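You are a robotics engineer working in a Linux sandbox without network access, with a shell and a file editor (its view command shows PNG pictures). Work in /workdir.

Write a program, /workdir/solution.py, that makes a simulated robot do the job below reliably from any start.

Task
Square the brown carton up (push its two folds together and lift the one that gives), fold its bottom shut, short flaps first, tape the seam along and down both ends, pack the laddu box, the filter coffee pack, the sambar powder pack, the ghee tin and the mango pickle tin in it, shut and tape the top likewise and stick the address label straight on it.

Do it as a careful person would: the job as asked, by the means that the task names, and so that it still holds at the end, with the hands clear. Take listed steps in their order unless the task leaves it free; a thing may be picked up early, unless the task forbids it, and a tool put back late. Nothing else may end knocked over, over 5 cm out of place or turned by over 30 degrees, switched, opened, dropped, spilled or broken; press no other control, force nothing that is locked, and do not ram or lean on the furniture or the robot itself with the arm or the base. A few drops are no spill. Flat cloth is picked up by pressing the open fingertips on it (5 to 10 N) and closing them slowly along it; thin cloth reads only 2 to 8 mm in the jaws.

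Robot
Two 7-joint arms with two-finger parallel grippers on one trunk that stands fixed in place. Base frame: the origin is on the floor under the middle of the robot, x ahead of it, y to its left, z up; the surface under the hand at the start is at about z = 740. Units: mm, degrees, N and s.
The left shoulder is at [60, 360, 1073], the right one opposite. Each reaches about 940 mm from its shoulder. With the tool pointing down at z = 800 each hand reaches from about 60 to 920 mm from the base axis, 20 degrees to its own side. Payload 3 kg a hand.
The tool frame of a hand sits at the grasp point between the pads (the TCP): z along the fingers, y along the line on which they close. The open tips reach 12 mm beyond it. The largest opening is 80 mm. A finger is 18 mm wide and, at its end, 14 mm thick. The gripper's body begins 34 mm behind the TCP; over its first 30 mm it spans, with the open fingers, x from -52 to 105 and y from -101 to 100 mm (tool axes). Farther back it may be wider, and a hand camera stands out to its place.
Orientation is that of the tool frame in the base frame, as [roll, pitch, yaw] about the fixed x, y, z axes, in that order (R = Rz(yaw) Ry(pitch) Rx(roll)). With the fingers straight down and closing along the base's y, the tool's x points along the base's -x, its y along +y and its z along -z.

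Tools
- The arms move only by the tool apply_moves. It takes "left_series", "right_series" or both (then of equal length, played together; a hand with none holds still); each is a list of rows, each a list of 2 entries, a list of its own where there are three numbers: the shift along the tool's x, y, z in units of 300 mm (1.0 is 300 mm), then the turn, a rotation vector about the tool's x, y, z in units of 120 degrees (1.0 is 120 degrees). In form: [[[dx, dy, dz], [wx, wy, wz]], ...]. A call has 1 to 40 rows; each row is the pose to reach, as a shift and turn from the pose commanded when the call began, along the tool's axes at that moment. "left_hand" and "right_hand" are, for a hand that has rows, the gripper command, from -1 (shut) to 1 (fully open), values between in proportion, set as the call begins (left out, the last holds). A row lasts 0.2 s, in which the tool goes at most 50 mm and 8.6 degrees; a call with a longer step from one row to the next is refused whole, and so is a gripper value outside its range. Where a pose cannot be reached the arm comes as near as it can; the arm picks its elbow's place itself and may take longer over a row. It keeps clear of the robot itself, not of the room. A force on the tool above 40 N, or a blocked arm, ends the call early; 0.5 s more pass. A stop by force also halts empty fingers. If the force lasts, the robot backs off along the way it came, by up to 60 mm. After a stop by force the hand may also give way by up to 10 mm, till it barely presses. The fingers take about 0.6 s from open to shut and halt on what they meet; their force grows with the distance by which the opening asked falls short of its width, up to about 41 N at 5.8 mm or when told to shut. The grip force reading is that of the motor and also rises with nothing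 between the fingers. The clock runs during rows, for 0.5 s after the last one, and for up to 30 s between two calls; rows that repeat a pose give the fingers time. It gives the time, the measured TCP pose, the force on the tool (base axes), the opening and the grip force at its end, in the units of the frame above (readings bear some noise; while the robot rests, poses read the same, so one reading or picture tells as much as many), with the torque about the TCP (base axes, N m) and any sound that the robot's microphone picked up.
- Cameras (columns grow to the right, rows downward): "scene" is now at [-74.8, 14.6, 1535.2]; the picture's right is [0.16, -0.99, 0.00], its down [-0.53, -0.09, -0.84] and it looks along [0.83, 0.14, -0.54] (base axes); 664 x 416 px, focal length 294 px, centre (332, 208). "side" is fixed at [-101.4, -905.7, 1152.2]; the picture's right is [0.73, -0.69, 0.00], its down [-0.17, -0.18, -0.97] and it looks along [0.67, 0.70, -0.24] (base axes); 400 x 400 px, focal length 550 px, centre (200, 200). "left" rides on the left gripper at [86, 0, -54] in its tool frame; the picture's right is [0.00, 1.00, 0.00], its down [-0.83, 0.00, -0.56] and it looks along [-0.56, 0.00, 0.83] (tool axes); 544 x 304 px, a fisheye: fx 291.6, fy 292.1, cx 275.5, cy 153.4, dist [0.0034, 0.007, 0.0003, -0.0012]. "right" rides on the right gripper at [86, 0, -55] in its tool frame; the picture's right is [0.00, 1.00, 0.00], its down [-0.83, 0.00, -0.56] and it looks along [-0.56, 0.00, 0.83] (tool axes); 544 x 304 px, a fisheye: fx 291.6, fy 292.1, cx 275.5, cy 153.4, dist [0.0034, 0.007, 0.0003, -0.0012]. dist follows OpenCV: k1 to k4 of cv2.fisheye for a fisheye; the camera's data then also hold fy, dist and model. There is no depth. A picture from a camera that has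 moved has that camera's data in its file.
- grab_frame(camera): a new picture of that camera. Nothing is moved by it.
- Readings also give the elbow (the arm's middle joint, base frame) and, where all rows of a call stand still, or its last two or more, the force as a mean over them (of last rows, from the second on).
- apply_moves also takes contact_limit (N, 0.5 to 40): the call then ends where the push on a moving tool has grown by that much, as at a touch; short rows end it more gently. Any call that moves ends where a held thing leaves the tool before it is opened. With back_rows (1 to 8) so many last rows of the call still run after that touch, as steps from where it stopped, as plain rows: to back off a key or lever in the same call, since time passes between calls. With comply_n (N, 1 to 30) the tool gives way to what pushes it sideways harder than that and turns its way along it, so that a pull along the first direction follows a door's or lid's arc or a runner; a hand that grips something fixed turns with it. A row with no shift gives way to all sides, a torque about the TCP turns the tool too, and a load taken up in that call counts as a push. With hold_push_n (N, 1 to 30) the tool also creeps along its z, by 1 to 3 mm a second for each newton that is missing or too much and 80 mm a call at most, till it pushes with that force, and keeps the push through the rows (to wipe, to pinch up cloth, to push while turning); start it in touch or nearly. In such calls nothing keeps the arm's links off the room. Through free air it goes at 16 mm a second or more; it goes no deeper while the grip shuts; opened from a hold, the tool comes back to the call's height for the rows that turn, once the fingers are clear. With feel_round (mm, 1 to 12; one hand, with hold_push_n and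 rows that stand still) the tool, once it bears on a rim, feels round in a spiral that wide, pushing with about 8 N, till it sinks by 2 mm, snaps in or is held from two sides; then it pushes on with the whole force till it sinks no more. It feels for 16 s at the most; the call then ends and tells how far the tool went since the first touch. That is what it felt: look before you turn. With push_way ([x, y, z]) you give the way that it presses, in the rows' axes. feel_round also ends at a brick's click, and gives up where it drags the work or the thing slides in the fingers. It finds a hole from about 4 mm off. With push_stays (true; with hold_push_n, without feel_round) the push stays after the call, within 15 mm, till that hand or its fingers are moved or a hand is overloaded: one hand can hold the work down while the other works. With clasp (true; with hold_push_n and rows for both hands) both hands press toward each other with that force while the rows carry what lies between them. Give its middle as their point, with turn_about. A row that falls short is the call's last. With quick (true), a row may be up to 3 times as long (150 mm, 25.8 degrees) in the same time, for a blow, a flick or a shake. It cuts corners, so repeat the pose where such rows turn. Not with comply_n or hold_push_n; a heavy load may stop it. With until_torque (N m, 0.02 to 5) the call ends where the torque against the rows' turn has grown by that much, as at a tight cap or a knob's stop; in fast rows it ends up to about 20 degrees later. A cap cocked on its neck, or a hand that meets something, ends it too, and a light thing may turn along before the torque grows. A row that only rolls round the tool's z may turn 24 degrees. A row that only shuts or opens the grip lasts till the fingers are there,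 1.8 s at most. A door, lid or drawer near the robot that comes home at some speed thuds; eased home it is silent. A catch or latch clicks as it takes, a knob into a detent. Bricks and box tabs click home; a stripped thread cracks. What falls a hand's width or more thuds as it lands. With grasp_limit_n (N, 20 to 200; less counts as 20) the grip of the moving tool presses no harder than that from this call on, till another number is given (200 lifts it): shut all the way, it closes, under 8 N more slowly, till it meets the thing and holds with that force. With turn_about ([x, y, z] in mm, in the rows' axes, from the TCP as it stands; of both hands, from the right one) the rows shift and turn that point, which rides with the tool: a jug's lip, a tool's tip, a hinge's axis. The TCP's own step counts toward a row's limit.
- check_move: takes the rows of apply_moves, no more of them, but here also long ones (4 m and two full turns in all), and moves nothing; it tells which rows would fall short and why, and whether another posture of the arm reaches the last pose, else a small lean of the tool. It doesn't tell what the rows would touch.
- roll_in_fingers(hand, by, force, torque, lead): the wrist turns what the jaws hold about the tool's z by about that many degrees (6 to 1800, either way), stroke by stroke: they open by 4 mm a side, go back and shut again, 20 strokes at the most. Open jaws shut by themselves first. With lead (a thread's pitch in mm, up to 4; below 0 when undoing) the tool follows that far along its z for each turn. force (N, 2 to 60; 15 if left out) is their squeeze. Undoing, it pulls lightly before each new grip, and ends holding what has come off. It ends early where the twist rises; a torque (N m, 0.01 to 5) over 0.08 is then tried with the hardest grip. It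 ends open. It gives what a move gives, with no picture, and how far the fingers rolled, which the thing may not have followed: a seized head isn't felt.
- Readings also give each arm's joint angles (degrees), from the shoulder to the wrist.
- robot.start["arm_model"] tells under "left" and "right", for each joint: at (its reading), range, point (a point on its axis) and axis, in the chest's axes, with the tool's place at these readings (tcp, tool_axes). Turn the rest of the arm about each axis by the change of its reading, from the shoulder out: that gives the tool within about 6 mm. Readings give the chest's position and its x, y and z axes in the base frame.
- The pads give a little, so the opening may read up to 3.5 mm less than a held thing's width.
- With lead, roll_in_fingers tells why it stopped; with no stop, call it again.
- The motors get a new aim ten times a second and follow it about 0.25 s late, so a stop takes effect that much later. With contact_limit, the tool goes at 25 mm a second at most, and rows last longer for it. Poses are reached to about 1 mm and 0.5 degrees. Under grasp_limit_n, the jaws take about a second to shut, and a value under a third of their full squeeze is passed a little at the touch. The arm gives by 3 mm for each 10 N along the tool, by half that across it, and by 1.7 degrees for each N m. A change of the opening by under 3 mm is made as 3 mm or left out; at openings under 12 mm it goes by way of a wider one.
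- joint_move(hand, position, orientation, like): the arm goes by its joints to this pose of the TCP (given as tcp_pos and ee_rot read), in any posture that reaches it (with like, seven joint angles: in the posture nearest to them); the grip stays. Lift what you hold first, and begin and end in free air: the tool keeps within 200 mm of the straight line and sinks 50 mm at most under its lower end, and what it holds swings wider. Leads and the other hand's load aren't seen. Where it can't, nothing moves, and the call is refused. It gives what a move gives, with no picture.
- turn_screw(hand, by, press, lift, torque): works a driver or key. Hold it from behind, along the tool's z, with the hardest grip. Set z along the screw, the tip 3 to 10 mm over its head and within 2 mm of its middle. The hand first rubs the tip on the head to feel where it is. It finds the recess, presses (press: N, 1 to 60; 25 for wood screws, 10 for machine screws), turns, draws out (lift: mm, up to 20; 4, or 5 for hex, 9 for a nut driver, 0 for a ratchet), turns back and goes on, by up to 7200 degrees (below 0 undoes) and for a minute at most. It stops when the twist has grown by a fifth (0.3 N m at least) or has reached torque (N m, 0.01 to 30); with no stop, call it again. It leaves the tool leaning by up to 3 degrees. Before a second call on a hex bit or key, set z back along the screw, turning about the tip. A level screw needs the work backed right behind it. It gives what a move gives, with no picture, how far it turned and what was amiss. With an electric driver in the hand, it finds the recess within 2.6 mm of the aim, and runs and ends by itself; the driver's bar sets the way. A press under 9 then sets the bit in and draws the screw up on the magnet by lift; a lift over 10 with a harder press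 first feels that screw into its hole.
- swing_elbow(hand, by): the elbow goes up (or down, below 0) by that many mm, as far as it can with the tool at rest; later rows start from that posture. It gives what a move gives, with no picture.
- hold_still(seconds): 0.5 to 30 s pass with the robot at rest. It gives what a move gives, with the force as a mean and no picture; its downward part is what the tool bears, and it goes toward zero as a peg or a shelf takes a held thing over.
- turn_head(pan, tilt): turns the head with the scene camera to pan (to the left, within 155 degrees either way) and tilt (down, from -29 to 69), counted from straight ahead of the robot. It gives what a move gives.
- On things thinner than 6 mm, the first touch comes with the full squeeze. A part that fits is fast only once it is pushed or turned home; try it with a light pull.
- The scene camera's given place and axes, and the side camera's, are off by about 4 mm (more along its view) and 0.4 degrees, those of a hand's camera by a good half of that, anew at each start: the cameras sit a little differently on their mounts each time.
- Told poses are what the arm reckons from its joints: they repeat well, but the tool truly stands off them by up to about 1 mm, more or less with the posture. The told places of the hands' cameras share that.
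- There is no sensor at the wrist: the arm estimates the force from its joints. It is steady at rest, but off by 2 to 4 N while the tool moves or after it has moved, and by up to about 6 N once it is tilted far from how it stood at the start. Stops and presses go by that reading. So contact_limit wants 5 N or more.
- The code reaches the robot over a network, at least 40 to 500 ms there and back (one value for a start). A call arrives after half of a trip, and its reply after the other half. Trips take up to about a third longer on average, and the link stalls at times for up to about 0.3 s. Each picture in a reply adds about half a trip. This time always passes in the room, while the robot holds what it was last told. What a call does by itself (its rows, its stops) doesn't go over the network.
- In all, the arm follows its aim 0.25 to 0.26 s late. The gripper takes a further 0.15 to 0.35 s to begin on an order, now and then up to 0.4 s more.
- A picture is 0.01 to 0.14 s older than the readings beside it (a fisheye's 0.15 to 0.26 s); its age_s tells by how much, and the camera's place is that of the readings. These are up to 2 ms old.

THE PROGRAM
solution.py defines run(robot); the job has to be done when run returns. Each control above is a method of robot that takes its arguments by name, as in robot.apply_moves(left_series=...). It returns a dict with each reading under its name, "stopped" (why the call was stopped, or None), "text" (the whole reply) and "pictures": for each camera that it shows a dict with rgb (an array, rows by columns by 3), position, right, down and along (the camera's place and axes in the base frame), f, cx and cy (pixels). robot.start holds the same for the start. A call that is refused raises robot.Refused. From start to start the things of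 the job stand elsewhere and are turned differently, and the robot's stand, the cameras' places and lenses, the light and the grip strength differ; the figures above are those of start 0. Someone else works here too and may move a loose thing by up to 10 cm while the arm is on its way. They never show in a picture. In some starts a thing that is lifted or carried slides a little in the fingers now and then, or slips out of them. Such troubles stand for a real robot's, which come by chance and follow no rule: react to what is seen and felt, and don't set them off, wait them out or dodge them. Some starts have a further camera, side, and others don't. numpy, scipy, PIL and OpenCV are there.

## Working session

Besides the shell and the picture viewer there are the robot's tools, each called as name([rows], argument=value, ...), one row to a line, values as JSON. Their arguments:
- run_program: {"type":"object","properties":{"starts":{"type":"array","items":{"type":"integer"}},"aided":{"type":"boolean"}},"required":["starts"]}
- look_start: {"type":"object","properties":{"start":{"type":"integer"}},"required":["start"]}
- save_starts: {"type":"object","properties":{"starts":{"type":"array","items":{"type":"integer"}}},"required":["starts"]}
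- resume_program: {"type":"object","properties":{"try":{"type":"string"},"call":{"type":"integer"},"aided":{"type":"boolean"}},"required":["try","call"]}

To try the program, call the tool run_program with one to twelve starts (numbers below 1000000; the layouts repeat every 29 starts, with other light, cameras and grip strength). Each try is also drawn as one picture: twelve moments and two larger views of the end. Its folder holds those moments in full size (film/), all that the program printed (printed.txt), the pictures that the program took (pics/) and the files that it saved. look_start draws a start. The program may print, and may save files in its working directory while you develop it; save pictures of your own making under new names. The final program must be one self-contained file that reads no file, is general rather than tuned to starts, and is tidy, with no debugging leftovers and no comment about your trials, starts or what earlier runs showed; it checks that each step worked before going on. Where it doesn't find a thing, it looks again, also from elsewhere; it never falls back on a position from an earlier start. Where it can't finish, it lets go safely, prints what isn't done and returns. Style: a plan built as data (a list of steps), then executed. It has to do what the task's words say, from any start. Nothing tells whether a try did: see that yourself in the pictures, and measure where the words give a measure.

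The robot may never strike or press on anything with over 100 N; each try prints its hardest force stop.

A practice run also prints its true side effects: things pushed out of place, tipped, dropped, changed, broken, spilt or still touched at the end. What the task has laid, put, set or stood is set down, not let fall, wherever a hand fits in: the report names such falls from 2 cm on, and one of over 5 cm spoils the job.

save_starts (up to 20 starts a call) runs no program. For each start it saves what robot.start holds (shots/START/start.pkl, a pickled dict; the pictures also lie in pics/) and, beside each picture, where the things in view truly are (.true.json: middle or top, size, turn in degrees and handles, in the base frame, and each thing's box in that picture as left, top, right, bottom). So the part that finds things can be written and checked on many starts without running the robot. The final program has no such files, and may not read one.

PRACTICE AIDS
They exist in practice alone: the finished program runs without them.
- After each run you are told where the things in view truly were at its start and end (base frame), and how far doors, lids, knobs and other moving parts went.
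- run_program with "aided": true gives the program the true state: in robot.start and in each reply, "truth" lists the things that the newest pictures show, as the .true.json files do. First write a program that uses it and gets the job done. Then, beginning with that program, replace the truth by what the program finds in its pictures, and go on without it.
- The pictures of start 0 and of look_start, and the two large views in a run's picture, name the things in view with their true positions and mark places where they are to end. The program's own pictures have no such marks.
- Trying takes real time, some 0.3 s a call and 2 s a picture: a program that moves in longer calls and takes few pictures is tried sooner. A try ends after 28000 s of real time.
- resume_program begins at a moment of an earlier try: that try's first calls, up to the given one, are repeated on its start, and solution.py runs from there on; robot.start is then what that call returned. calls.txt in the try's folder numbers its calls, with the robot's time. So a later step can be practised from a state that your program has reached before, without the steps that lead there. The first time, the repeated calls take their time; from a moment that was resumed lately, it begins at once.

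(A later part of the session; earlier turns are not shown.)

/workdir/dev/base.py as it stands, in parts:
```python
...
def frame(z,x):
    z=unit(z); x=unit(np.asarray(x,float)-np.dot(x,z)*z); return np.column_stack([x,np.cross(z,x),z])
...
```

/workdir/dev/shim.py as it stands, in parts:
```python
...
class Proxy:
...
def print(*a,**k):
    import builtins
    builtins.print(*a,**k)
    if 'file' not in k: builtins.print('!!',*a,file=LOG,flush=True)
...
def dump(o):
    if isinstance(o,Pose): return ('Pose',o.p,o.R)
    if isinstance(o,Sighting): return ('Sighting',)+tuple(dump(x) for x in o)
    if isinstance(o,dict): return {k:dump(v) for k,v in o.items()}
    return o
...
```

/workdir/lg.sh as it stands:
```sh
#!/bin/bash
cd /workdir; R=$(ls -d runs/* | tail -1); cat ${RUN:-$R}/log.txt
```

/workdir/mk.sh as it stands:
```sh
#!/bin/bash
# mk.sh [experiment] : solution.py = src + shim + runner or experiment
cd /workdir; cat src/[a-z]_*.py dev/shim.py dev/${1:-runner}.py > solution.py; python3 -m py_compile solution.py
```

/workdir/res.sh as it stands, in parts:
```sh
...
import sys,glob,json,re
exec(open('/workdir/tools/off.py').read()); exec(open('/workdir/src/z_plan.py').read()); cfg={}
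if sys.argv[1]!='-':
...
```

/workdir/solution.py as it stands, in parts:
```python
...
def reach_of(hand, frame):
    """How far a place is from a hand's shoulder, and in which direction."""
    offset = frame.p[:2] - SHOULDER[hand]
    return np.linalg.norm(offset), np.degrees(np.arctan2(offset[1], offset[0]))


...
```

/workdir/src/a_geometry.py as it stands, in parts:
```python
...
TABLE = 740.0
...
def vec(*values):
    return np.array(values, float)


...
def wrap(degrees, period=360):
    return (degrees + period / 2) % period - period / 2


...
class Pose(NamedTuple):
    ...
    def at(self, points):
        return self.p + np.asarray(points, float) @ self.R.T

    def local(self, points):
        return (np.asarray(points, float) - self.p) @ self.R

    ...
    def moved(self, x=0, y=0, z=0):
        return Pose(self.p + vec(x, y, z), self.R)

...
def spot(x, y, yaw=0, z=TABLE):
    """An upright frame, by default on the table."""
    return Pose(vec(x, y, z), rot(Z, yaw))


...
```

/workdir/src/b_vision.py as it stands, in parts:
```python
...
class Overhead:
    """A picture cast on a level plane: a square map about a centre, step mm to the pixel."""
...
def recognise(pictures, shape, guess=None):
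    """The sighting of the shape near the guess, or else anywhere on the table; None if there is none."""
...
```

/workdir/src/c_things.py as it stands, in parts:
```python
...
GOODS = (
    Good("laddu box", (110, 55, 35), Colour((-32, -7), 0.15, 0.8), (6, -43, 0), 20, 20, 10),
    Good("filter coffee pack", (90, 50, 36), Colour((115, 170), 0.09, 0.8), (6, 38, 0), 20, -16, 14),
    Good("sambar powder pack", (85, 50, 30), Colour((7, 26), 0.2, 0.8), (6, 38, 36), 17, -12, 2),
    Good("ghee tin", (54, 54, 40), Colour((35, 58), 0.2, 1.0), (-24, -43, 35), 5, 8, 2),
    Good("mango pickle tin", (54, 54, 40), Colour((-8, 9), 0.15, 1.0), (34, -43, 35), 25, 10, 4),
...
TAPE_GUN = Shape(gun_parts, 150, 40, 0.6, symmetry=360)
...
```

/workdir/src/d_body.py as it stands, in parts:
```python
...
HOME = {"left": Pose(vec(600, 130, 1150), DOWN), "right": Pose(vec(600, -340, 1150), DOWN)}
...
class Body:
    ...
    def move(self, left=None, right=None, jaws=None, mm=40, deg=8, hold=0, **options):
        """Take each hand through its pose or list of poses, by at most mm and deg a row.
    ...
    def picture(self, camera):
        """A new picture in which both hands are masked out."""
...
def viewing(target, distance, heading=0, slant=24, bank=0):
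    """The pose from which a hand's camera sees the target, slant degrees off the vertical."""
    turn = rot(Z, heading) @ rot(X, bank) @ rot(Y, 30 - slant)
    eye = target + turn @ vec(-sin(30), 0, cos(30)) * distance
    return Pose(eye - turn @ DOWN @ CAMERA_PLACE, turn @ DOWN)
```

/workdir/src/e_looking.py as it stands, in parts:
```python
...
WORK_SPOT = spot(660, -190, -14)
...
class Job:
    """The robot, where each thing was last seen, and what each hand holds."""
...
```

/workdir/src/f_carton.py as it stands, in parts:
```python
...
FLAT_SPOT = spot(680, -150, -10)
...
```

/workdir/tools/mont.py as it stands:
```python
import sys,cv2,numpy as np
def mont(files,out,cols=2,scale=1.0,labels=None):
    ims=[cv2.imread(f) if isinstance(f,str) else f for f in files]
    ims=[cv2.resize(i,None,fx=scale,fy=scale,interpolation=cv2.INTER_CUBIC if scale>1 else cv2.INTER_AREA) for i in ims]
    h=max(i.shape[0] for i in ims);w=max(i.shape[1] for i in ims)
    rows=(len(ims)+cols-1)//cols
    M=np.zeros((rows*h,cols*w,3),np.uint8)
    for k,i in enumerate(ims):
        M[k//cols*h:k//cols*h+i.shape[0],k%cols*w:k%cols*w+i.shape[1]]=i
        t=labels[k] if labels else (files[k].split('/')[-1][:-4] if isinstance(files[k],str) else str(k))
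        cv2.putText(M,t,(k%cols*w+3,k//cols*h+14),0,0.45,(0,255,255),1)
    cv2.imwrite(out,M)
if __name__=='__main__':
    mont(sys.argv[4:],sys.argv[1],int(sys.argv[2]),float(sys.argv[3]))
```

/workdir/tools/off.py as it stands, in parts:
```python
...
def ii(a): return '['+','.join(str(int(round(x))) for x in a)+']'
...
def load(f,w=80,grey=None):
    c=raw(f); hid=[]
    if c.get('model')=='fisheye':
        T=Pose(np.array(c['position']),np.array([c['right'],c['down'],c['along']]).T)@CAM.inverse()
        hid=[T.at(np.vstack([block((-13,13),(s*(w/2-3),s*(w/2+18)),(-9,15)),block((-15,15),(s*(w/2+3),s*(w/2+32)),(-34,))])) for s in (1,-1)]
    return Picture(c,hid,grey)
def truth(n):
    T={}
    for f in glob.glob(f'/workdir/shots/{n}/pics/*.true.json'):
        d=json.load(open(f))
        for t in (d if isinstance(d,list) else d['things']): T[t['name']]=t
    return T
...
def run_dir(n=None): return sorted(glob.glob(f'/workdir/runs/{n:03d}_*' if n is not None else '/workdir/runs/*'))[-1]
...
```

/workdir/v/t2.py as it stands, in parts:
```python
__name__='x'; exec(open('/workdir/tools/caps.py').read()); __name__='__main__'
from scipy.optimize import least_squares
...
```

resume_program(try="058_start19", call=215, aided=true)

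```text
start 19: the program ran to its end; ended at 768 s after 103 calls; force stops 0; side effects: none; picture: runs/064_start19/film.png
truly, at the start (base frame, mm): brown carton middle [715.0, -65.0, 742.0], turned -90.0 degrees; laddu box middle [630.0, 240.0, 757.0], turned 2.0 degrees; brown carton inside top [670.0, -65.0, 818.0], turned -90.0 degrees; filter coffee pack middle [630.0, 130.0, 758.0], turned 2.0 degrees; sambar powder pack middle [775.0, 240.0, 755.0], turned 2.0 degrees; ghee tin middle [755.0, 135.0, 760.0], turned -90.0 degrees; mango pickle tin middle [850.0, 135.0, 760.0], turned -90.0 degrees; address label middle [920.0, -310.0, 815.0], turned -90.0 degrees; brown carton back bottom flap middle [626.0, -215.0, 751.0], turned to 0.0 degrees (shut 90.0, open 0.0); brown carton right bottom flap middle [630.0, -250.0, 744.0], turned to -0.0 degrees (shut 90.0, open 0.0); brown carton back wall middle [715.0, -215.0, 751.0], turned to 178.0 degrees (shut 90.0, open 0.0); brown carton right wall middle [715.0, -251.0, 744.0], turned to 2.0 degrees (shut 90.0, open 0.0); brown carton back top flap middle [804.0, -215.0, 751.0], turned to 0.0 degrees (shut 90.0, open 0.0); brown carton front bottom flap middle [626.0, -65.0, 742.0], turned to 0.0 degrees (shut 90.0, open 0.0); brown carton left bottom flap middle [630.0, -30.0, 748.0], turned to 0.0 degrees (shut 90.0, open 0.0); red tape gun middle [744.0, -496.0, 769.0], turned 10.0 degrees
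truly, at the end (base frame, mm): brown carton middle [758.0, -128.0, 792.0], turned -102.0 degrees; address label middle [644.0, -110.0, 845.0], turned -11.0 degrees; brown carton right top flap middle [666.0, -185.0, 839.0], turned to 90.0 degrees (shut 90.0, open 0.0); brown carton left top flap middle [699.0, -41.0, 839.0], turned to 90.0 degrees (shut 90.0, open 0.0); brown carton back top flap middle [644.0, -107.0, 843.0], turned to 90.3 degrees (shut 90.0, open 0.0); brown carton front top flap middle [721.0, -120.0, 843.0], turned to 90.3 degrees (shut 90.0, open 0.0); brown carton right wall middle [659.0, -222.0, 792.0], turned to 88.6 degrees (shut 90.0, open 0.0); brown carton left wall middle [706.0, -4.0, 792.0], turned to 88.6 degrees (shut 90.0, open 0.0); brown carton back wall middle [607.0, -99.0, 792.0], turned to 91.4 degrees (shut 90.0, open 0.0); red tape gun middle [745.0, -497.0, 769.0], turned 10.0 degrees; label feeder middle [946.0, -310.0, 777.0], turned -90.0 degrees
truly, parts that move: brown carton back bottom flap turns from 90 (shut) to 0 (open) degrees: 0 at the start, 0 to 90.2 on the way, 90 at the end; brown carton right bottom flap turns from 90 (shut) to 0 (open) degrees: -0 at the start, -0 to 89.9 on the way, 89.7 at the end; brown carton back wall turns from 90 (shut) to 0 (open) degrees: 178 at the start, 91.4 to 178 on the way, 91.4 at the end; brown carton right wall turns from 90 (shut) to 0 (open) degrees: 2 at the start, 2 to 88.6 on the way, 88.6 at the end; brown carton back top flap turns from 90 (shut) to 0 (open) degrees: 0 at the start, -50.3 to 90.3 on the way, 90.3 at the end; brown carton front bottom flap turns from 90 (shut) to 0 (open) degrees: 0 at the start, 0 to 90.2 on the way, 90 at the end; brown carton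 left bottom flap turns from 90 (shut) to 0 (open) degrees: 0 at the start, 0 to 89.9 on the way, 89.7 at the end; brown carton front top flap turns from 90 (shut) to 0 (open) degrees: -51 at the start, -51 to 90.3 on the way, 90.3 at the end
```

```bash
cd /workdir && ./lg.sh | cut -c1-200
```

```text
=== draw the carton to the left @215 t=496 real=0
#216 Jl [23,4,0,101,0,74,23] 
#217 Jr [4,-4,-2,112,0,72,2] 
#218 L[621,-61,1072] R[621,-319,1073] | C[734,-207,792]-15 btf=-50 ftf=-51 ltf=-52 rtf=-52 
   see UPRIGHT_SPREAD [660,-190] -14.0 [53,53,53,51] m0.73 s0.97 err[ 1.  -3.2] 1.0
#221 L[600,248,1150] R[681,-110,1050] w50.1 | C[734,-207,792]-15 btf=-50 ftf=-51 ltf=-52 rtf=-52 
#222 R[680,-108,876] | C[734,-207,792]-15 btf=-50 ftf=-51 ltf=-52 
#223 R[686,-35,836] | C[748,-149,792]-13 btf=-50 ftf=-51 ltf=-52 
#224 R[684,-49,966] | C[748,-148,792]-13 btf=-50 ftf=-51 ltf=-52 
#225 R[600,-339,1150] w80.0 | C[748,-148,792]-13 btf=-50 ftf=-51 ltf=-52 rtf=-52 
=== fold the top shut @225 t=520 real=19
#226 L[630,-2,1073] R[630,-260,1073] | C[748,-148,792]-13 btf=-50 ftf=-51 ltf=-52 rtf=-52 
   see UPRIGHT_SPREAD [674,-135] -11.4 [52,57,52,51] m0.75 s0.98 err[ 1.6 -4.4] 1.6
#229 L[722,102,837] w80.0 R[625,-372,838] w80.0 | C[748,-148,792]-13 ltf=-52 rtf=-52 
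#230 L[654,-28,836] F[1,0,5] R[695,-242,835] F[-4,0,5] | C[748,-148,792]-12 btf=-50 ftf=-51 ltf=85 rtf=87 
#231 L[653,-28,821] e[0,-2,2]/1 R[695,-243,821] e[0,2,3]/1 F[-4,1,6] | C[748,-148,792]-12 btf=-50 ltf=101 rtf=102 
#232 L[643,-74,908] R[694,-248,830] | C[748,-148,792]-12 btf=-50 ftf=-51 ltf=50 rtf=93 
#233 L[632,-127,855] | C[748,-148,792]-12 btf=-50 ftf=-51 ltf=88 rtf=92 
#234 R[676,-336,920] | C[748,-148,792]-12 btf=-50 ltf=88 rtf=88 
#235 R[751,-308,862] F[-4,4,-1] w69.9 | C[748,-148,792]-12 btf=-50 ltf=88 rtf=88 
#236 R[738,-254,899] F[-3,3,-2] | C[748,-148,792]-12 btf=-50 ftf=-39 ltf=88 rtf=88 
#237 R[738,-254,900] F[-6,3,3] w2.9 | C[749,-148,792]-12 btf=-50 ftf=-11 ltf=88 rtf=88 
#238 R[668,-241,863] | C[747,-150,796]-13t91 btf=-50 ftf=72 
#239 L[768,-56,911] | C[745,-148,794]-12 btf=-50 ftf=72 rtf=88 
#240 L[769,-57,873] F[-1,1,6] | C[744,-149,793]-12 ftf=73 rtf=88 
#241 R[667,-239,863] F[-5,2,1] w9.2 | C[744,-148,792]-12 ftf=72 rtf=88 
#242 R[661,-269,864] F[-4,4,-2] | C[744,-148,792]-12 ftf=72 rtf=88 
#243 L[768,-56,861] e[0,0,4]/0 F[0,-1,6] R[700,-282,903] F[-4,5,-1] | C[745,-148,792]-12 ftf=86 
#244 R[536,-264,866] F[-4,4,-2] w69.9 | C[745,-148,792]-12 btf=-50 ftf=86 
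#245 R[567,-220,899] F[-4,3,-2] | C[745,-148,792]-12 btf=-33 ftf=86 
#246 R[568,-219,900] F[-3,3,-1] w3.2 | C[748,-148,792]-11 btf=-10 ftf=87 
#247 R[638,-234,865] e[-1,1,4]/1 F[-9,3,5] | C[753,-149,792]-10t88 btf=71 
#248 L[694,-85,927] (rF[-7,6,6]) | C[754,-150,792]-11t88 btf=71 ftf=46 ltf=88 
#249 L[694,-86,878] e[0,0,3]/0 F[-2,2,6] (rF[-8,5,5]) | C[754,-150,792]-11t88 btf=71 ftf=62 
#250 R[638,-233,865] e[-1,2,4]/1 F[-4,4,-2] w10.3 | C[755,-150,792]-11 btf=67 ftf=61 
#251 R[633,-264,864] F[-4,5,-1] | C[755,-150,792]-11 btf=67 ftf=61 
#252 L[688,-85,860] e[5,1,11]/1 F[7,0,18] q[11,54,27,79,11,42,-83] | C[754,-149,792]-11  
#253 (lF[6,0,17]) R[600,-340,1150] | C[754,-149,792]-11  
=== tape the top @253 t=597 real=134
#254 (lF[6,0,17]) R[636,-195,1045] | C[754,-149,792]-11  
   see UPRIGHT_SHUT [674,-134] -11.2  m0.95 s0.72 err[-4.3 -0.8] -0.2
#256 (lF[5,3,18]) R[682,-516,973] | C[754,-149,792]-11  
   see TAPE_GUN [712,-521] 9.9  m0.87 s0.97 
#258 (lF[5,2,19]) R[712,-521,805] w50.3 | C[754,-149,792]-11  
#259 (lF[5,2,18]) R[711,-521,770] | C[754,-149,792]-11  
#260 (lF[6,1,17]) R[711,-521,769] w22.0 | C[754,-149,792]-11  
#261 (lF[6,2,17]) R[711,-521,969] | C[754,-149,792]-11  
#262 (lF[4,1,18]) R[680,-420,1081] F[0,-3,-5] | C[754,-149,792]-11  
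#263 (lF[4,2,19]) R[637,-318,1059] F[-2,0,-6] | C[754,-149,792]-11  
#264 (lF[4,1,19]) R[643,-288,978] F[-2,-1,-6] | C[754,-149,792]-11  
#265 (lF[5,2,18]) R[647,-271,977] e[0,-3,0]/2 F[-5,-6,-5] | C[754,-149,792]-11   heard: rip
#266 (lF[5,2,18]) R[648,-270,997] e[0,-2,0]/2 F[-3,-4,-7] | C[754,-149,792]-11   heard: rip
#267 (lF[5,2,18]) R[647,-270,1022] e[-1,-2,0]/2 F[-4,-6,-5] | C[754,-149,792]-11   heard: rip
#268 (lF[4,1,18]) R[659,-210,1038] e[0,1,4]/0 F[-3,-1,3] | C[754,-149,792]-11   heard: rrip
#269 L[684,-83,882] | C[753,-149,792]-11  
#270 L[600,481,1150] | C[753,-149,792]-11  
#271 R[703,14,1007] e[0,1,4]/1 | C[753,-149,792]-11   heard: rrrrrrip
#272 R[714,70,1004] e[0,1,4]/1 | C[753,-149,792]-11   heard: rrip
#273 R[731,155,915] F[-2,0,-5] | C[753,-149,792]-11  
#274 L[685,-78,878] w0.0 R[732,156,916] F[-1,-1,-6] w22.0 | C[753,-149,792]-11  
#275 L[685,-77,857] e[0,0,8]/0 F[-7,6,13] R[731,156,916] F[-2,-1,-6] | C[753,-149,792]-11  
   [336.1, 233.9, 1193.0] [279.1, -120.9, 1114.0] [46.0, 68.2, 5.8, 55.0, -103.6, 73.9, -130.7]
#276 (lF[0,1,12]) R[727,144,917] e[-1,6,2]/1 F[-1,10,-5] | C[754,-151,792]-11   heard: rip
#277 (lF[-1,0,12]) R[731,157,876] F[-2,0,-6] | C[754,-151,792]-11   heard: rrsnap, rip
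#278 L[560,401,1230] | C[754,-151,792]-11  
#279 R[715,74,974] F[-2,0,-6] | C[754,-151,792]-11   heard: snap
#280 R[631,-347,1193] F[-3,2,-5] | C[754,-151,792]-11  
#281 R[711,-521,794] F[-1,-1,-4] | C[754,-151,792]-11  
#282 R[712,-522,769] | C[754,-151,792]-11  stopped in row 7 (right hand): the force on the tool changed by as much as was asked; the 
#283 R[712,-521,769] w50.1 | C[754,-151,792]-11  
#284 R[711,-522,1019] | C[754,-151,792]-11  
#285 Jl [19,4,4,101,0,74,23] 
#286 Jr [-9,-4,11,111,1,73,2] 
=== stick the label on @286 t=704 real=308
#287 L[636,-6,1032] R[636,-262,1032] | C[754,-151,792]-11  
   see UPRIGHT_SHUT [677,-138] -10.8  m0.88 s1.00 err[-1.  -2.3] 0.2
#290 L[600,250,1150] w60.5 R[649,-290,805] w60.1 | C[754,-151,792]-11  
#291 R[658,-237,805] | C[758,-126,792]-12  
#292 R[649,-281,1005] F[-4,0,-1] | C[758,-126,792]-12  
#293 L[644,18,1033] R[644,-239,1032] | C[758,-126,792]-12  
   see UPRIGHT_SHUT [682,-112] -11.9  m0.88 s1.00 err[-0.3 -2.2] 0.1
#296 L[600,480,1151] | C[758,-126,792]-12  
#297 R[856,-312,952] | C[758,-126,792]-12  
   see LABEL [921,-311] -0.1  m0.90 s1.00 err[ 0.8 -1. ] -0.1
#299 R[858,-310,946] w40.0 | C[758,-126,792]-12  
#300 R[859,-310,816] | C[758,-126,792]-12  
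#301 R[887,-310,838] | C[758,-126,792]-12  
#302 R[878,-311,836] w16.0 | C[758,-126,792]-12  
#303 R[873,-311,843] e[2,0,6]/1 F[1,-1,6] w0.3 | C[758,-126,792]-12  
#304 R[831,-311,956] | C[758,-126,792]-12  
#305 R[831,-311,1037] | C[758,-126,792]-12  
#307 R[646,-99,985] | C[758,-126,792]-12  
#308 R[636,-149,878] F[-4,3,-1] | C[758,-127,792]-12  
#309 R[636,-150,877] F[-4,0,-1] w10.3 | C[758,-128,792]-12  
#310 R[632,-173,881] | C[758,-128,792]-12  
#311 R[620,-232,995] | C[758,-128,792]-12  
#312 Jl [14,5,9,101,-1,74,23] 
#313 Jr [0,-4,3,112,0,72,2] 
#314 L[643,17,1033] R[644,-241,1033] | C[758,-128,792]-12  
   see UPRIGHT_SHUT [681,-114] -11.5  m0.66 s1.00 err[-0.9 -2.3] 0.5
=== end @316 t=767 real=383
```

View /workdir/runs/064_start19/film.png

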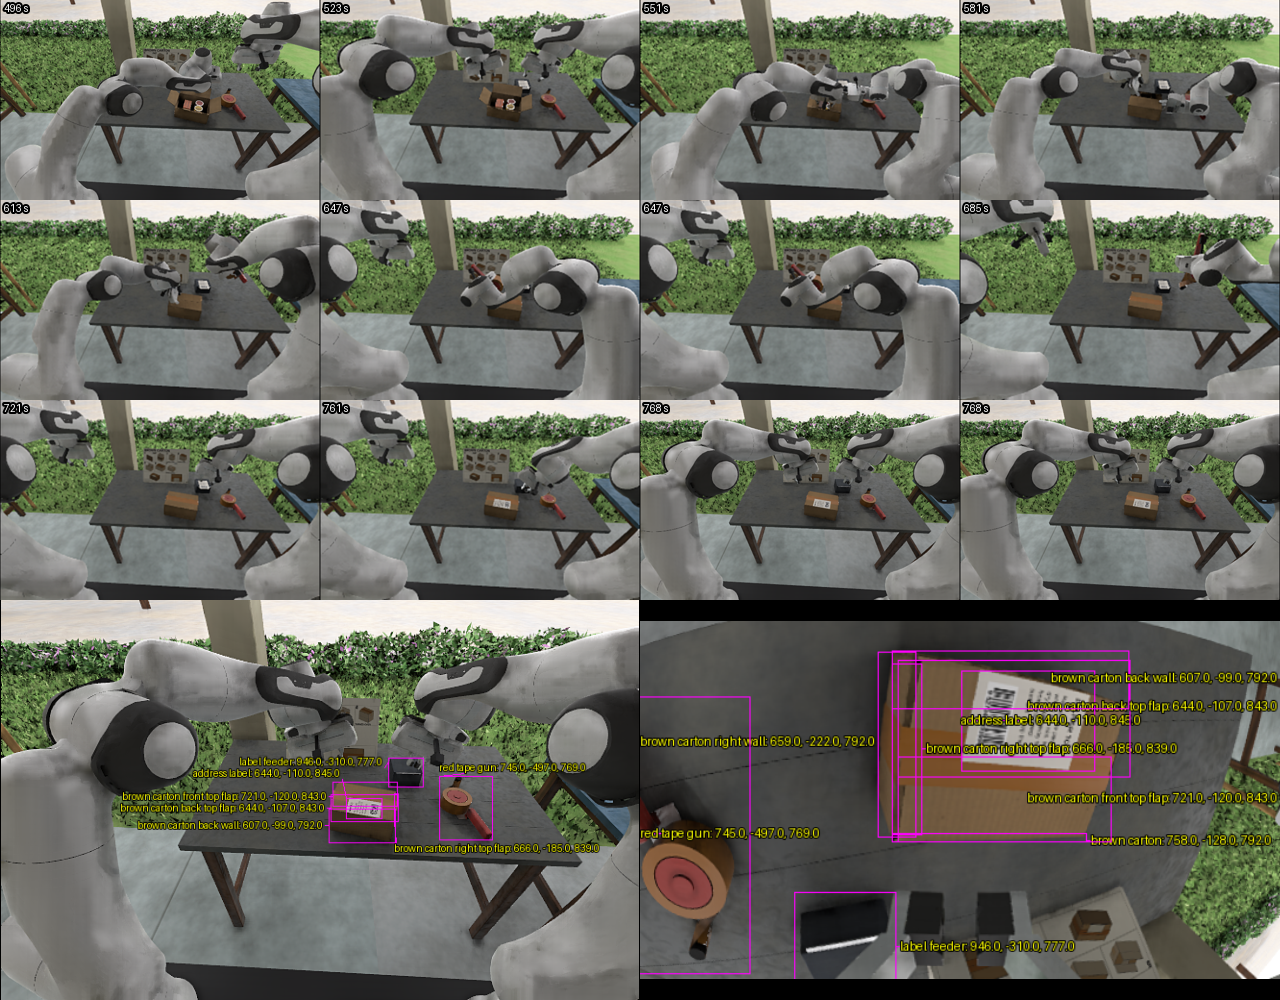

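```bash
cd /workdir && grep -n -A32 '=== tape the bottom' runs/056*/log.txt | cut -c1-170 | tail -24; cat > dev/x6.py <<'P'
def run(robot):
    job=Job(Proxy(robot)); JOB[0]=job; b=job.body
    rim=spot(682,-112,-12,843)
    b.move(left=viewing(rim.at(vec(0,114,-50)),200,-104,58),right=viewing(rim.at(vec(0,-114,-50)),200,76,58),jaws=80)
    b.picture('left'); b.picture('right')
    b.move(left=HOME['left'].moved(y=100),right=viewing(rim.at(vec(0,0,0)),230,0,10))
    b.picture('right')
P
./mk.sh x6
```

```text
10-#83 (lF[2,2,18]) R[680,-420,1081] F[0,-1,-6] | C[582,-166,866]-14  
11-#84 (lF[1,2,17]) R[604,-366,1131] F[-2,-1,-7] | C[582,-166,866]-14  
12-#85 (lF[2,2,17]) R[613,-337,1040] F[-2,0,-5] | C[582,-166,866]-14  
13-#86 (lF[1,2,18]) R[618,-319,1040] e[0,-2,-1]/2 F[-2,-4,-5] | C[582,-166,866]-14  
14-#88 (lF[2,3,18]) R[618,-319,1059] e[0,-2,-2]/2 F[-4,-4,-6] | C[582,-166,866]-14   heard: rip
15-#89 (lF[2,3,18]) R[618,-319,1094] e[0,-1,-1]/2 F[-3,-5,-7] | C[582,-166,866]-14   heard: rip
16-#90 (lF[3,3,16]) R[634,-260,1111] e[1,1,3]/0 | C[582,-166,866]-14   heard: rrip
17-#91 L[668,-136,956] | C[583,-167,866]-14  
18-#92 L[600,480,1151] | C[583,-167,866]-14  
19-#93 R[696,-40,1080] e[1,1,4]/2 F[-2,-1,5] | C[585,-167,866]-14   heard: rrrrrrip
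20-#94 R[710,13,1077] e[0,0,3]/1 F[0,-2,4] | C[585,-167,866]-14   heard: rrip
21-#95 R[734,98,988] F[-1,0,-4] | C[585,-169,866]-14  
22-#96 L[670,-130,951] w0.0 | C[585,-169,866]-14  
23-#97 L[671,-130,931] e[1,0,9]/0 F[-2,2,15] | C[586,-170,866]-14  
24-#98 (lF[-2,-1,16]) R[729,86,989] e[0,4,0]/1 F[1,7,-5] | C[585,-171,866]-14   heard: rip
25-#99 (lF[-2,0,17]) R[735,100,941] F[-2,-2,-6] | C[585,-171,866]-14   heard: rip
26-#100 L[560,400,1230] | C[584,-170,866]-14  
27-#101 R[712,19,1040] F[-2,-1,-4] | C[584,-170,866]-14   heard: snap
28-#102 R[596,-395,1265] F[-3,0,-7] | C[584,-170,866]-14  
29-#103 R[712,-521,794] F[-1,-2,-4] | C[584,-170,866]-14  
30-#104 R[712,-521,769] | C[584,-170,866]-14  stopped in row 7 (right hand): the force on the tool changed by as much as was asked; the 
31-#105 R[712,-521,768] w50.1 | C[584,-170,866]-14  
32-#106 R[711,-520,1019] | C[584,-170,866]-14  
33-#107 Jl [16,4,7,101,0,74,24] 
```

resume_program(try="064_start19", call=316, aided=true)

```text
start 19: the program ran to its end; ended at 775 s after 5 calls; force stops 0; side effects: none; picture: runs/065_start19/film.png
truly, at the start (base frame, mm): brown carton middle [715.0, -65.0, 742.0], turned -90.0 degrees; laddu box middle [630.0, 240.0, 757.0], turned 2.0 degrees; brown carton inside top [670.0, -65.0, 818.0], turned -90.0 degrees; filter coffee pack middle [630.0, 130.0, 758.0], turned 2.0 degrees; sambar powder pack middle [775.0, 240.0, 755.0], turned 2.0 degrees; ghee tin middle [755.0, 135.0, 760.0], turned -90.0 degrees; mango pickle tin middle [850.0, 135.0, 760.0], turned -90.0 degrees; address label middle [920.0, -310.0, 815.0], turned -90.0 degrees; brown carton back bottom flap middle [626.0, -215.0, 751.0], turned to 0.0 degrees (shut 90.0,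 open 0.0); brown carton right bottom flap middle [630.0, -250.0, 744.0], turned to -0.0 degrees (shut 90.0, open 0.0); brown carton back wall middle [715.0, -215.0, 751.0], turned to 178.0 degrees (shut 90.0, open 0.0); brown carton right wall middle [715.0, -251.0, 744.0], turned to 2.0 degrees (shut 90.0, open 0.0); brown carton back top flap middle [804.0, -215.0, 751.0], turned to 0.0 degrees (shut 90.0, open 0.0); brown carton front bottom flap middle [626.0, -65.0, 742.0], turned to 0.0 degrees (shut 90.0, open 0.0); brown carton left bottom flap middle [630.0, -30.0, 748.0], turned to 0.0 degrees (shut 90.0, open 0.0); red tape gun middle [744.0, -496.0, 769.0], turned 10.0 degrees
truly, at the end (base frame, mm): brown carton middle [758.0, -128.0, 792.0], turned -102.0 degrees; sambar powder pack middle [696.0, -78.0, 798.0], turned -11.0 degrees; ghee tin middle [654.0, -150.0, 802.0], turned -88.0 degrees; mango pickle tin middle [707.0, -162.0, 802.0], turned -91.0 degrees; address label middle [644.0, -110.0, 845.0], turned -11.0 degrees; brown carton front top flap middle [721.0, -120.0, 843.0], turned to 90.3 degrees (shut 90.0, open 0.0); brown carton back top flap middle [644.0, -107.0, 843.0], turned to 90.3 degrees (shut 90.0, open 0.0); brown carton left top flap middle [699.0, -41.0, 839.0], turned to 90.0 degrees (shut 90.0, open 0.0); brown carton right top flap middle [666.0, -185.0, 839.0], turned to 90.0 degrees (shut 90.0, open 0.0); brown carton back wall middle [607.0, -99.0, 792.0], turned to 91.4 degrees (shut 90.0, open 0.0); brown carton left wall middle [706.0, -4.0, 792.0], turned to 88.6 degrees (shut 90.0, open 0.0); brown carton right wall middle [659.0, -222.0, 792.0], turned to 88.6 degrees (shut 90.0, open 0.0); label feeder middle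 [946.0, -310.0, 777.0], turned -90.0 degrees; red tape gun middle [745.0, -497.0, 769.0], turned 10.0 degrees
truly, parts that move: brown carton back bottom flap turns from 90 (shut) to 0 (open) degrees: 0 at the start, 0 to 90.2 on the way, 90 at the end; brown carton right bottom flap turns from 90 (shut) to 0 (open) degrees: -0 at the start, -0 to 89.9 on the way, 89.7 at the end; brown carton back wall turns from 90 (shut) to 0 (open) degrees: 178 at the start, 91.4 to 178 on the way, 91.4 at the end; brown carton right wall turns from 90 (shut) to 0 (open) degrees: 2 at the start, 2 to 88.6 on the way, 88.6 at the end; brown carton back top flap turns from 90 (shut) to 0 (open) degrees: 0 at the start, -50.3 to 90.3 on the way, 90.3 at the end; brown carton front bottom flap turns from 90 (shut) to 0 (open) degrees: 0 at the start, 0 to 90.2 on the way, 90 at the end; brown carton left bottom flap turns from 90 (shut) to 0 (open) degrees: 0 at the start, 0 to 89.9 on the way, 89.7 at the end; brown carton right top flap turns from 90 (shut) to 0 (open) degrees: -52.4 at the start, -52.4 to 101.7 on the way, 90 at the end
```

```bash
cd /workdir && ./lg.sh | cut -c1-200; R=$(ls -d runs/* | tail -1); python3 tools/mont.py v/m.png 2 1.4 $R/p*.png
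```

```text
#1 L[722,66,891] w80.0 R[642,-290,892] w79.6 | C[758,-128,792]-12  
#4 L[600,231,1150] R[704,-113,989] | C[758,-128,792]-12  
```

View /workdir/v/m.png

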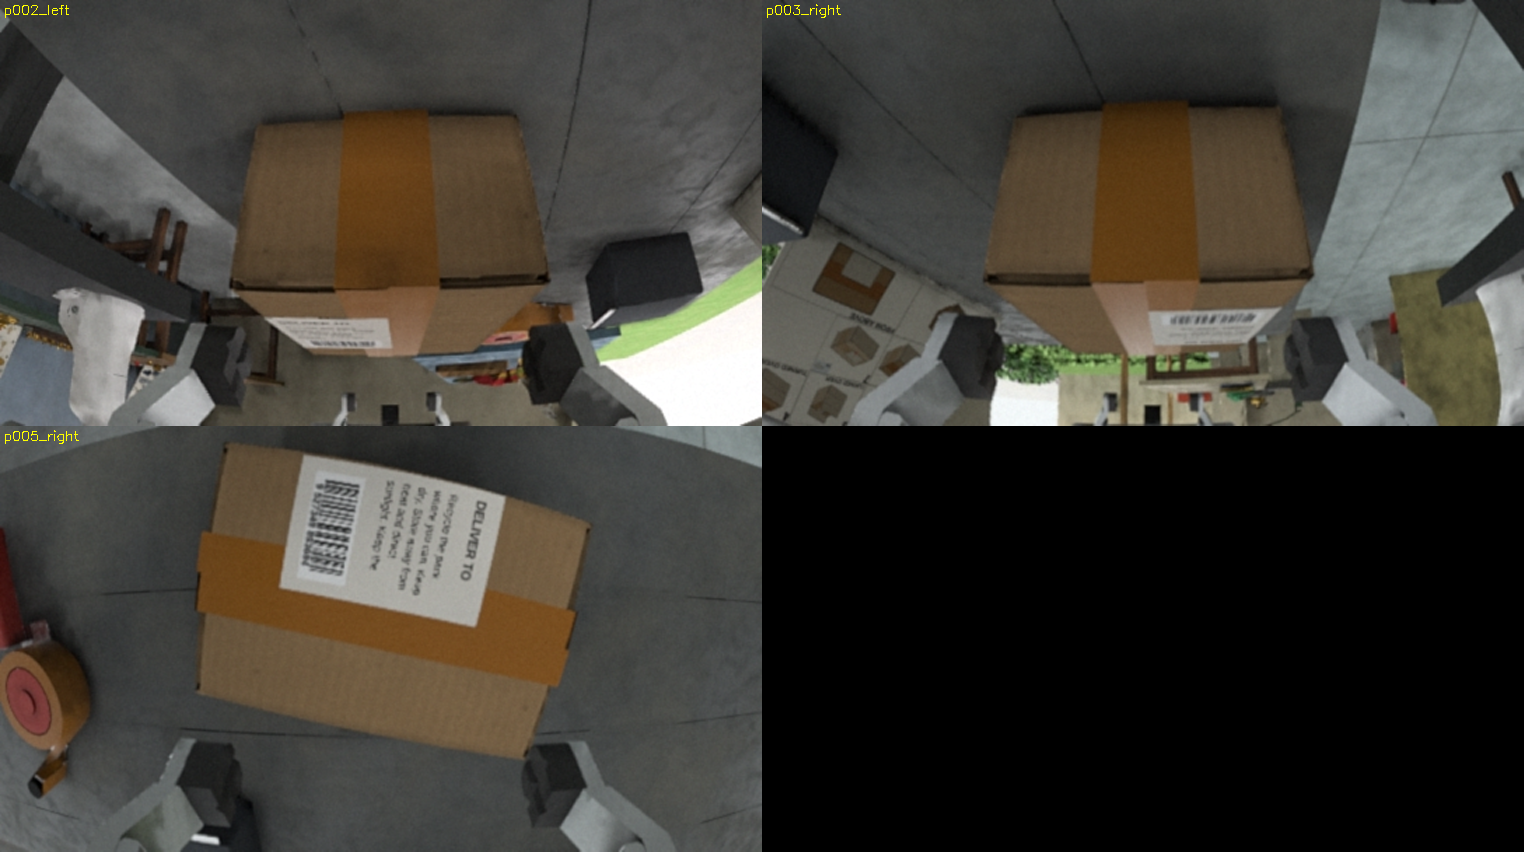

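```bash
cd /workdir && cat > tools/lay.py <<'P'
exec(open('/workdir/tools/off.py').read())
import matplotlib; matplotlib.use('Agg'); import matplotlib.pyplot as plt
fig,ax=plt.subplots(4,4,figsize=(18,12))
for n in range(16):
    T=truth(n); a=ax[n//4][n%4]; s=f'{n:2d} '
    def poly(P,c,**k): P=np.array(P); a.fill(-P[:,1],P[:,0],c=c,alpha=.5,**k)
    def rect(F,x,y,c,**k): poly(F.at(np.array([(x[0],y[0],0),(x[0],y[1],0),(x[1],y[1],0),(x[1],y[0],0)])),c,**k)
    c=T['brown carton']; F=spot(*c['centre'][:2],c['yaw']+90)@spot(0,-75,0,0); rect(F,(-125,125),(-185,185),'tan'); s+=f'C{ii([*F.p[:2],F.yaw])} '
    rect(WORK_SPOT,(-79,79),(-114,114),'k',fill=False); rect(FLAT_SPOT,(-125,125),(-185,185),'b',fill=False)
    for g,col in zip(GOODS,('m','g','orange','y','r')):
        t=T[g.name]; G=spot(*t['centre'][:2],t['yaw']); rect(G,(-g.size[0]/2,g.size[0]/2),(-g.size[1]/2,g.size[1]/2),col)
        s+=f"{g.name[0]}{ii([*G.p[:2]]+[G.yaw]*(not g.round))}l{WORK_SPOT.local(G.p)[1]:.0f}d{reach_of('left',G)[0]:.0f} "
    t=T['red tape gun']; G=spot(*t['centre'][:2],t['yaw']); rect(G,(-145,145),(-45,45),'r')
    t=T['address label']; G=spot(*t['centre'][:2],t['yaw']+90); rect(G,(-57,57),(-38,38),'k')
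    a.set_xlim(-450,900); a.set_ylim(450,1100); a.set_aspect('equal'); a.set_title(str(n)); a.grid(); print(s)
plt.tight_layout(); plt.savefig('/workdir/v/lay.png',dpi=80)
P
python3 tools/lay.py
```

```text
Traceback (most recent call last):
  File "/workdir/tools/lay.py", line 2, in <module>
    import matplotlib; matplotlib.use('Agg'); import matplotlib.pyplot as plt
    ^^^^^^^^^^^^^^^^^
ModuleNotFoundError: No module named 'matplotlib'
```

```bash
cd /workdir && cat > tools/lay.py <<'P'
exec(open('/workdir/tools/off.py').read())
K=0.33; ims=[]
def canvas(title):
    im=np.full((int(620*K),int(1400*K),3),255,np.uint8)
    for y in range(-900,500,100): cv2.line(im,px((400,y)),px((1100,y)),(225,)*3 if y else (170,)*3)
    for x in range(500,1100,100): cv2.line(im,px((x,-950)),px((x,450)),(225,)*3)
    cv2.putText(im,title,(3,14),0,.5,(0,0,0)); return im
def px(p): return int((450-p[1])*K),int((1070-p[0])*K)
def rect(im,F,x,y,c,fill=True):
    P=np.array([px(p) for p in F.at(np.array([(x[0],y[0],0),(x[0],y[1],0),(x[1],y[1],0),(x[1],y[0],0)]))])
    cv2.fillPoly(im,[P],c) if fill else cv2.polylines(im,[P],True,c)
COL=dict(zip([g.name for g in GOODS],((200,0,200),(0,160,0),(0,120,255),(0,200,220),(0,0,255))))
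def layout(n):
    T=truth(n); c=T['brown carton']; P={'carton':spot(*c['centre'][:2],wrap(c['yaw']+90,180))@spot(0,-75,0,0)}
    for g in GOODS: t=T[g.name]; P[g.name]=spot(*t['centre'][:2],wrap(t['yaw'],180))
    t=T['red tape gun']; P['tape gun']=spot(*t['centre'][:2],t['yaw'])@spot(-36.7,-17.9,0,0)
    t=T['address label']; P['address label']=spot(*t['centre'][:2],wrap(t['yaw']+90,180)); return P
def picture(P,title):
    im=canvas(title); rect(im,P['carton'],(-125,125),(-185,185),(140,180,210))
    rect(im,WORK_SPOT,(-79,79),(-114,114),(0,0,0),False); rect(im,FLAT_SPOT,(-125,125),(-185,185),(255,0,0),False)
    for g in GOODS: rect(im,P[g.name],(-g.size[0]/2,g.size[0]/2),(-g.size[1]/2,g.size[1]/2),COL[g.name])
    rect(im,P['tape gun'],(-117,177),(-14,14),(0,0,200)); rect(im,P['tape gun'],(16,126),(-29,81),(0,100,200))
    rect(im,P['address label'],(-57,75),(-45,45),(60,60,60)); return im
def sheet(ims,f='/workdir/v/lay.png',c=4):
    ims=ims+[ims[0]*0]*(-len(ims)%c); cv2.imwrite(f,np.vstack([np.hstack([np.pad(i,((1,1),(1,1),(0,0))) for i in ims[r:r+c]]) for r in range(0,len(ims),c)]))
if __name__=='__main__':
  for n in range(16):
    P=layout(n); F=P['carton']; s=f'{n:2d} C{ii([*F.p[:2],F.yaw])} '
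    for g in GOODS: G=P[g.name]; s+=f"{g.name[0]}{ii([*G.p[:2]]+[G.yaw]*(not g.round))}l{WORK_SPOT.local(G.p)[1]:.0f}d{reach_of('left',G)[0]:.0f} "
    print(s); ims.append(picture(P,str(n)))
  sheet(ims)
P
python3 tools/lay.py
```

```text
Traceback (most recent call last):
  File "/workdir/tools/lay.py", line 28, in <module>
    P=layout(n); F=P['carton']; s=f'{n:2d} C{ii([*F.p[:2],F.yaw])} '
  File "/workdir/tools/lay.py", line 16, in layout
    t=T['red tape gun']; P['tape gun']=spot(*t['centre'][:2],t['yaw'])@spot(-36.7,-17.9,0,0)
      ~^^^^^^^^^^^^^^^^
KeyError: 'red tape gun'
```

View /workdir/v/lay.png

```text
The path /workdir/v/lay.png does not exist. Please provide a valid path.
```

```bash
cd /workdir && ls shots; python3 - <<'P'
exec(open('/workdir/tools/off.py').read())
for n in range(16): print(n,[k for k in truth(n) if 'carton' not in k and k not in [g.name for g in GOODS]])
P
```

```text
0
1
10
11
12
13
14
15
16
17
18
19
2
20
21
22
23
24
25
26
27
28
3
4
5
6
7
8
9
0 ['address label']
1 ['address label']
2 ['address label']
3 ['address label']
4 ['address label']
5 ['address label']
6 ['address label']
7 ['address label']
8 ['address label']
9 ['address label']
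10 ['address label']
11 ['address label']
12 ['address label']
13 ['address label']
14 ['address label']
15 ['address label']
```

```bash
cd /workdir && python3 - <<'P'
exec(open('/workdir/tools/off.py').read())
G={}
for n in range(16):
    best=None
    for cam in ('right','scene'):
        f=glob.glob(f'/workdir/shots/{n}/pics/*_{cam}.png')[0][:-4]
        s=recognise([load(f)],TAPE_GUN)
        if s and (best is None or s.match*s.seen>best.match*best.seen): best=s
    G[n]=[*best.frame.p[:2],best.frame.yaw] if best else [711,-520,10]
    print(n,ii(G[n]),end='; ')
json.dump(G,open('/workdir/tools/guns.json','w'))
s=open('/workdir/tools/lay.py').read()
s=s.replace("t=T['red tape gun']; P['tape gun']=spot(*t['centre'][:2],t['yaw'])@spot(-36.7,-17.9,0,0)","P['tape gun']=spot(*json.load(open('/workdir/tools/guns.json'))[str(n)])")
open('/workdir/tools/lay.py','w').write(s)
P
echo; python3 tools/lay.py
```

```text
0 [746,-541,12]; 1 [775,-532,-12]; 2 [746,-512,-5]; 3 [712,-495,3]; 4 [832,-624,17]; 5 [752,-479,-7]; 6 [701,-566,8]; 7 [798,-444,4]; 8 [742,-535,10]; 9 [761,-535,21]; 10 [764,-548,22]; 11 [732,-532,0]; 12 [711,-520,10]; 13 [717,-752,10]; 14 [711,-520,10]; 15 [714,-524,11]; 
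 0 C[674,-156,-13] l[623,234,3]l402d577 f[640,134,-11]l310d622 s[863,215,23]l442d816 g[741,135]l335d717 m[884,97]l333d865 
 1 C[709,-179,13] l[633,288,5]l457d578 f[658,123,-9]l303d643 s[823,266,-9]l482d769 g[758,144]l348d731 m[868,174]l404d829 
 2 C[687,-160,7] l[645,296,11]l468d588 f[660,121,-2]l302d646 s[839,240,-23]l461d788 g[753,148]l350d725 m[843,135]l360d815 
 3 C[694,-176,-33] l[655,303,23]l477d598 f[652,180,-22]l357d619 s[797,273,-3]l482d742 g[795,98]l312d780 m[866,195]l423d823 
 4 C[674,-203,2] l[702,211,-15]l399d659 f[702,62,18]l255d708 s[827,226,-6]l444d779 g[804,50]l268d806 m[881,113]l347d857 
 5 C[670,-169,-6] l[629,221,-1]l391d586 f[651,107,5]l286d643 s[868,180,28]l409d828 g[756,130]l334d733 m[889,64]l302d880 
 6 C[680,-130,-15] l[612,271,4]l436d559 f[630,131,6]l304d614 s[757,293,-29]l492d700 g[782,161]l370d749 m[879,143]l376d847 
 7 C[671,-149,-15] l[640,273,21]l444d586 f[645,107,4]l285d637 s[819,269,-13]l484d764 g[747,169]l369d713 m[841,146]l370d810 
 8 C[684,-170,-18] l[622,257,33]l425d571 f[617,112,15]l283d610 s[824,225,23]l442d776 g[766,112]l319d748 m[852,111]l339d830 
 9 C[706,-162,-30] l[657,213,-1]l390d615 f[613,106,-2]l276d609 s[813,245,-13]l459d762 g[715,109]l303d701 m[843,130]l355d816 
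10 C[692,-172,-21] l[612,207,2]l374d573 f[662,105,-3]l287d654 s[751,248,13]l447d700 g[760,122]l327d739 m[834,119]l342d811 
11 C[698,-156,-10] l[632,244,-22]l414d584 f[650,126,24]l304d635 s[850,185,-13]l410d809 g[764,86]l293d755 m[842,85]l311d829 
12 C[711,-188,-14] l[624,279,-32]l446d570 f[612,155,-26]l323d589 s[771,253,-9]l457d719 g[762,81]l288d755 m[854,137]l364d825 
13 C[682,-332,25] l[649,26,18]l207d677 f[606,-88,-13]l86d706 s[790,79,-3]l292d782 g[768,-72]l141d829 m[887,-29]l211d914 
14 C[677,-154,16] l[638,293,16]l463d582 f[636,132,-25]l307d619 s[809,205,-29]l419d765 g[756,110]l314d740 m[831,88]l311d818 
15 C[715,-140,0] l[630,240,2]l410d582 f[630,130,2]l303d615 s[775,240,2]l445d725 g[755,135]l338d731 m[850,135]l361d821 
```

View /workdir/v/lay.png

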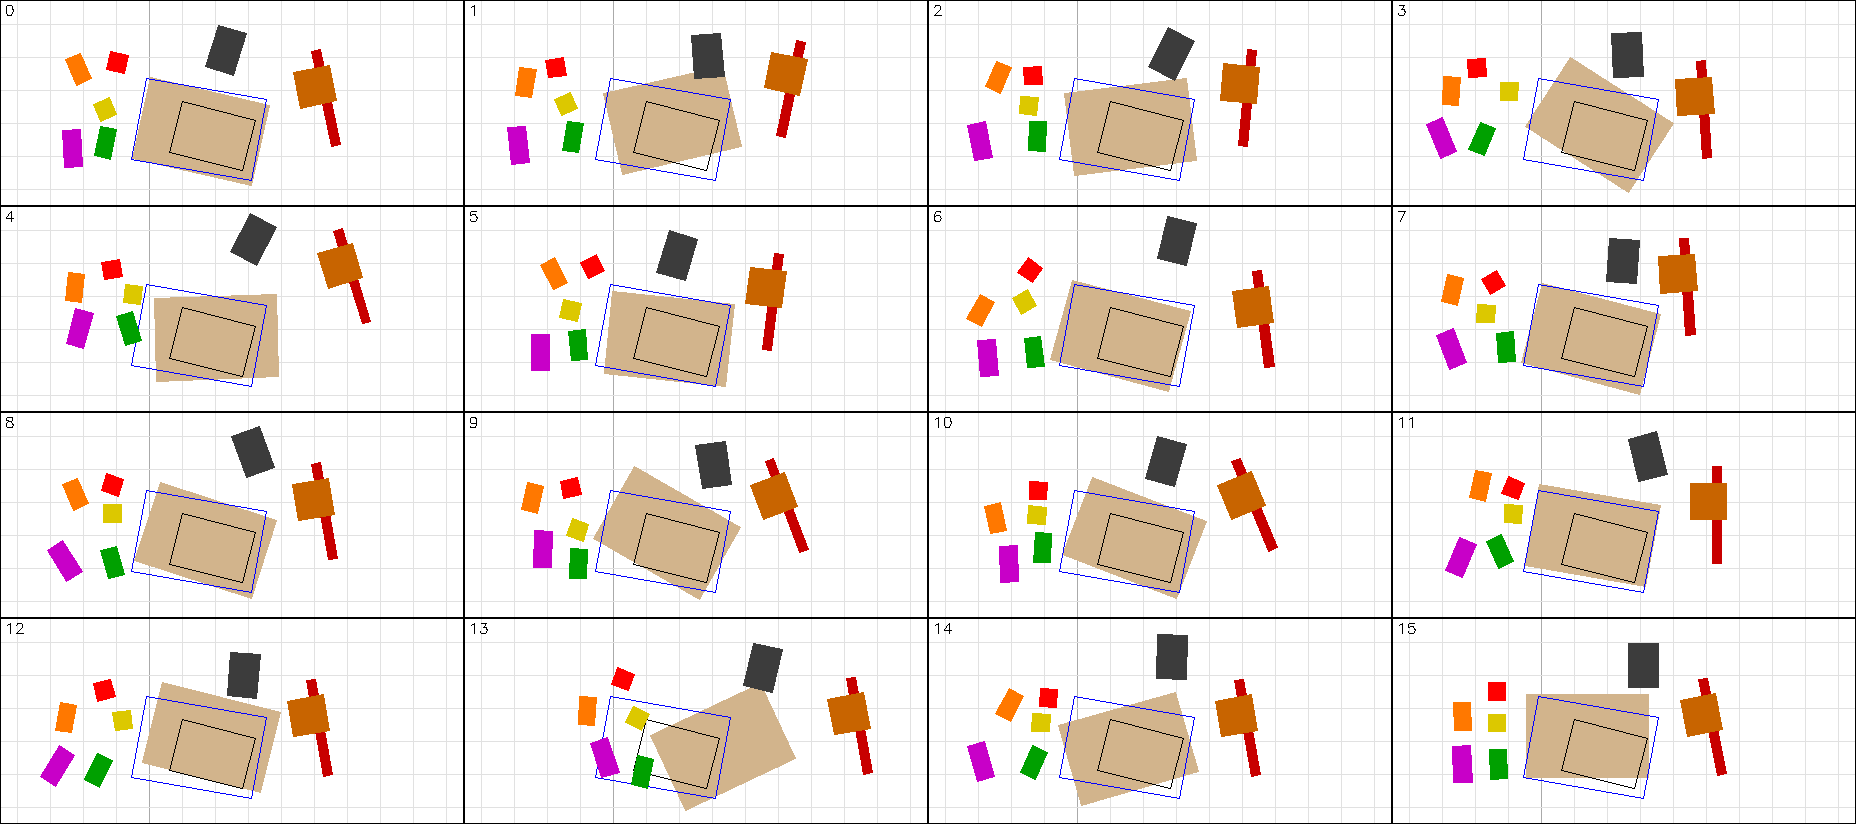

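```bash
cd /workdir && python3 - <<'P'
exec(open('/workdir/tools/off.py').read())
R=run_dir(64)
for f in sorted(glob.glob(R+'/truth_*.json'))[:6]: print(f[-8:-5],[t['name'] for t in json.load(open(f)) if 'carton' not in t['name']])
ims=[]
for n in (13,4,5,9,0,12):
    f=glob.glob(f'/workdir/shots/{n}/pics/*_left.png')[0][:-4]
    v=Overhead(load(f),vec(750,150,TABLE),350,2.0)
    im=np.clip(cv2.cvtColor(v.hsv,cv2.COLOR_HSV2BGR)*80,0,255).astype(np.uint8); im[~v.seen]=0
    h,s,val=cv2.split(cv2.blur(v.hsv,(1,1))); m=((s<0.15)&(val>0.5)&(val<1.5)&v.seen).astype(np.uint8)*255
    ims.append(np.vstack([np.rot90(im.transpose(1,0,2),2),np.rot90(cv2.cvtColor(m,cv2.COLOR_GRAY2BGR).transpose(1,0,2),2)]))
cv2.imwrite('v/m.png',cv2.resize(np.hstack(ims),None,fx=.75,fy=.75,interpolation=cv2.INTER_AREA))
P
```

```text
219 ['laddu box', 'filter coffee pack', 'sambar powder pack', 'ghee tin', 'mango pickle tin', 'address label']
220 ['laddu box', 'filter coffee pack', 'sambar powder pack', 'ghee tin', 'mango pickle tin', 'address label']
227 ['laddu box', 'filter coffee pack', 'sambar powder pack', 'ghee tin', 'mango pickle tin', 'address label']
228 ['laddu box', 'filter coffee pack', 'sambar powder pack', 'ghee tin', 'mango pickle tin', 'address label']
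255 ['laddu box', 'filter coffee pack', 'sambar powder pack', 'ghee tin', 'mango pickle tin', 'address label']
257 ['laddu box', 'filter coffee pack', 'sambar powder pack', 'ghee tin', 'mango pickle tin', 'address label']
```

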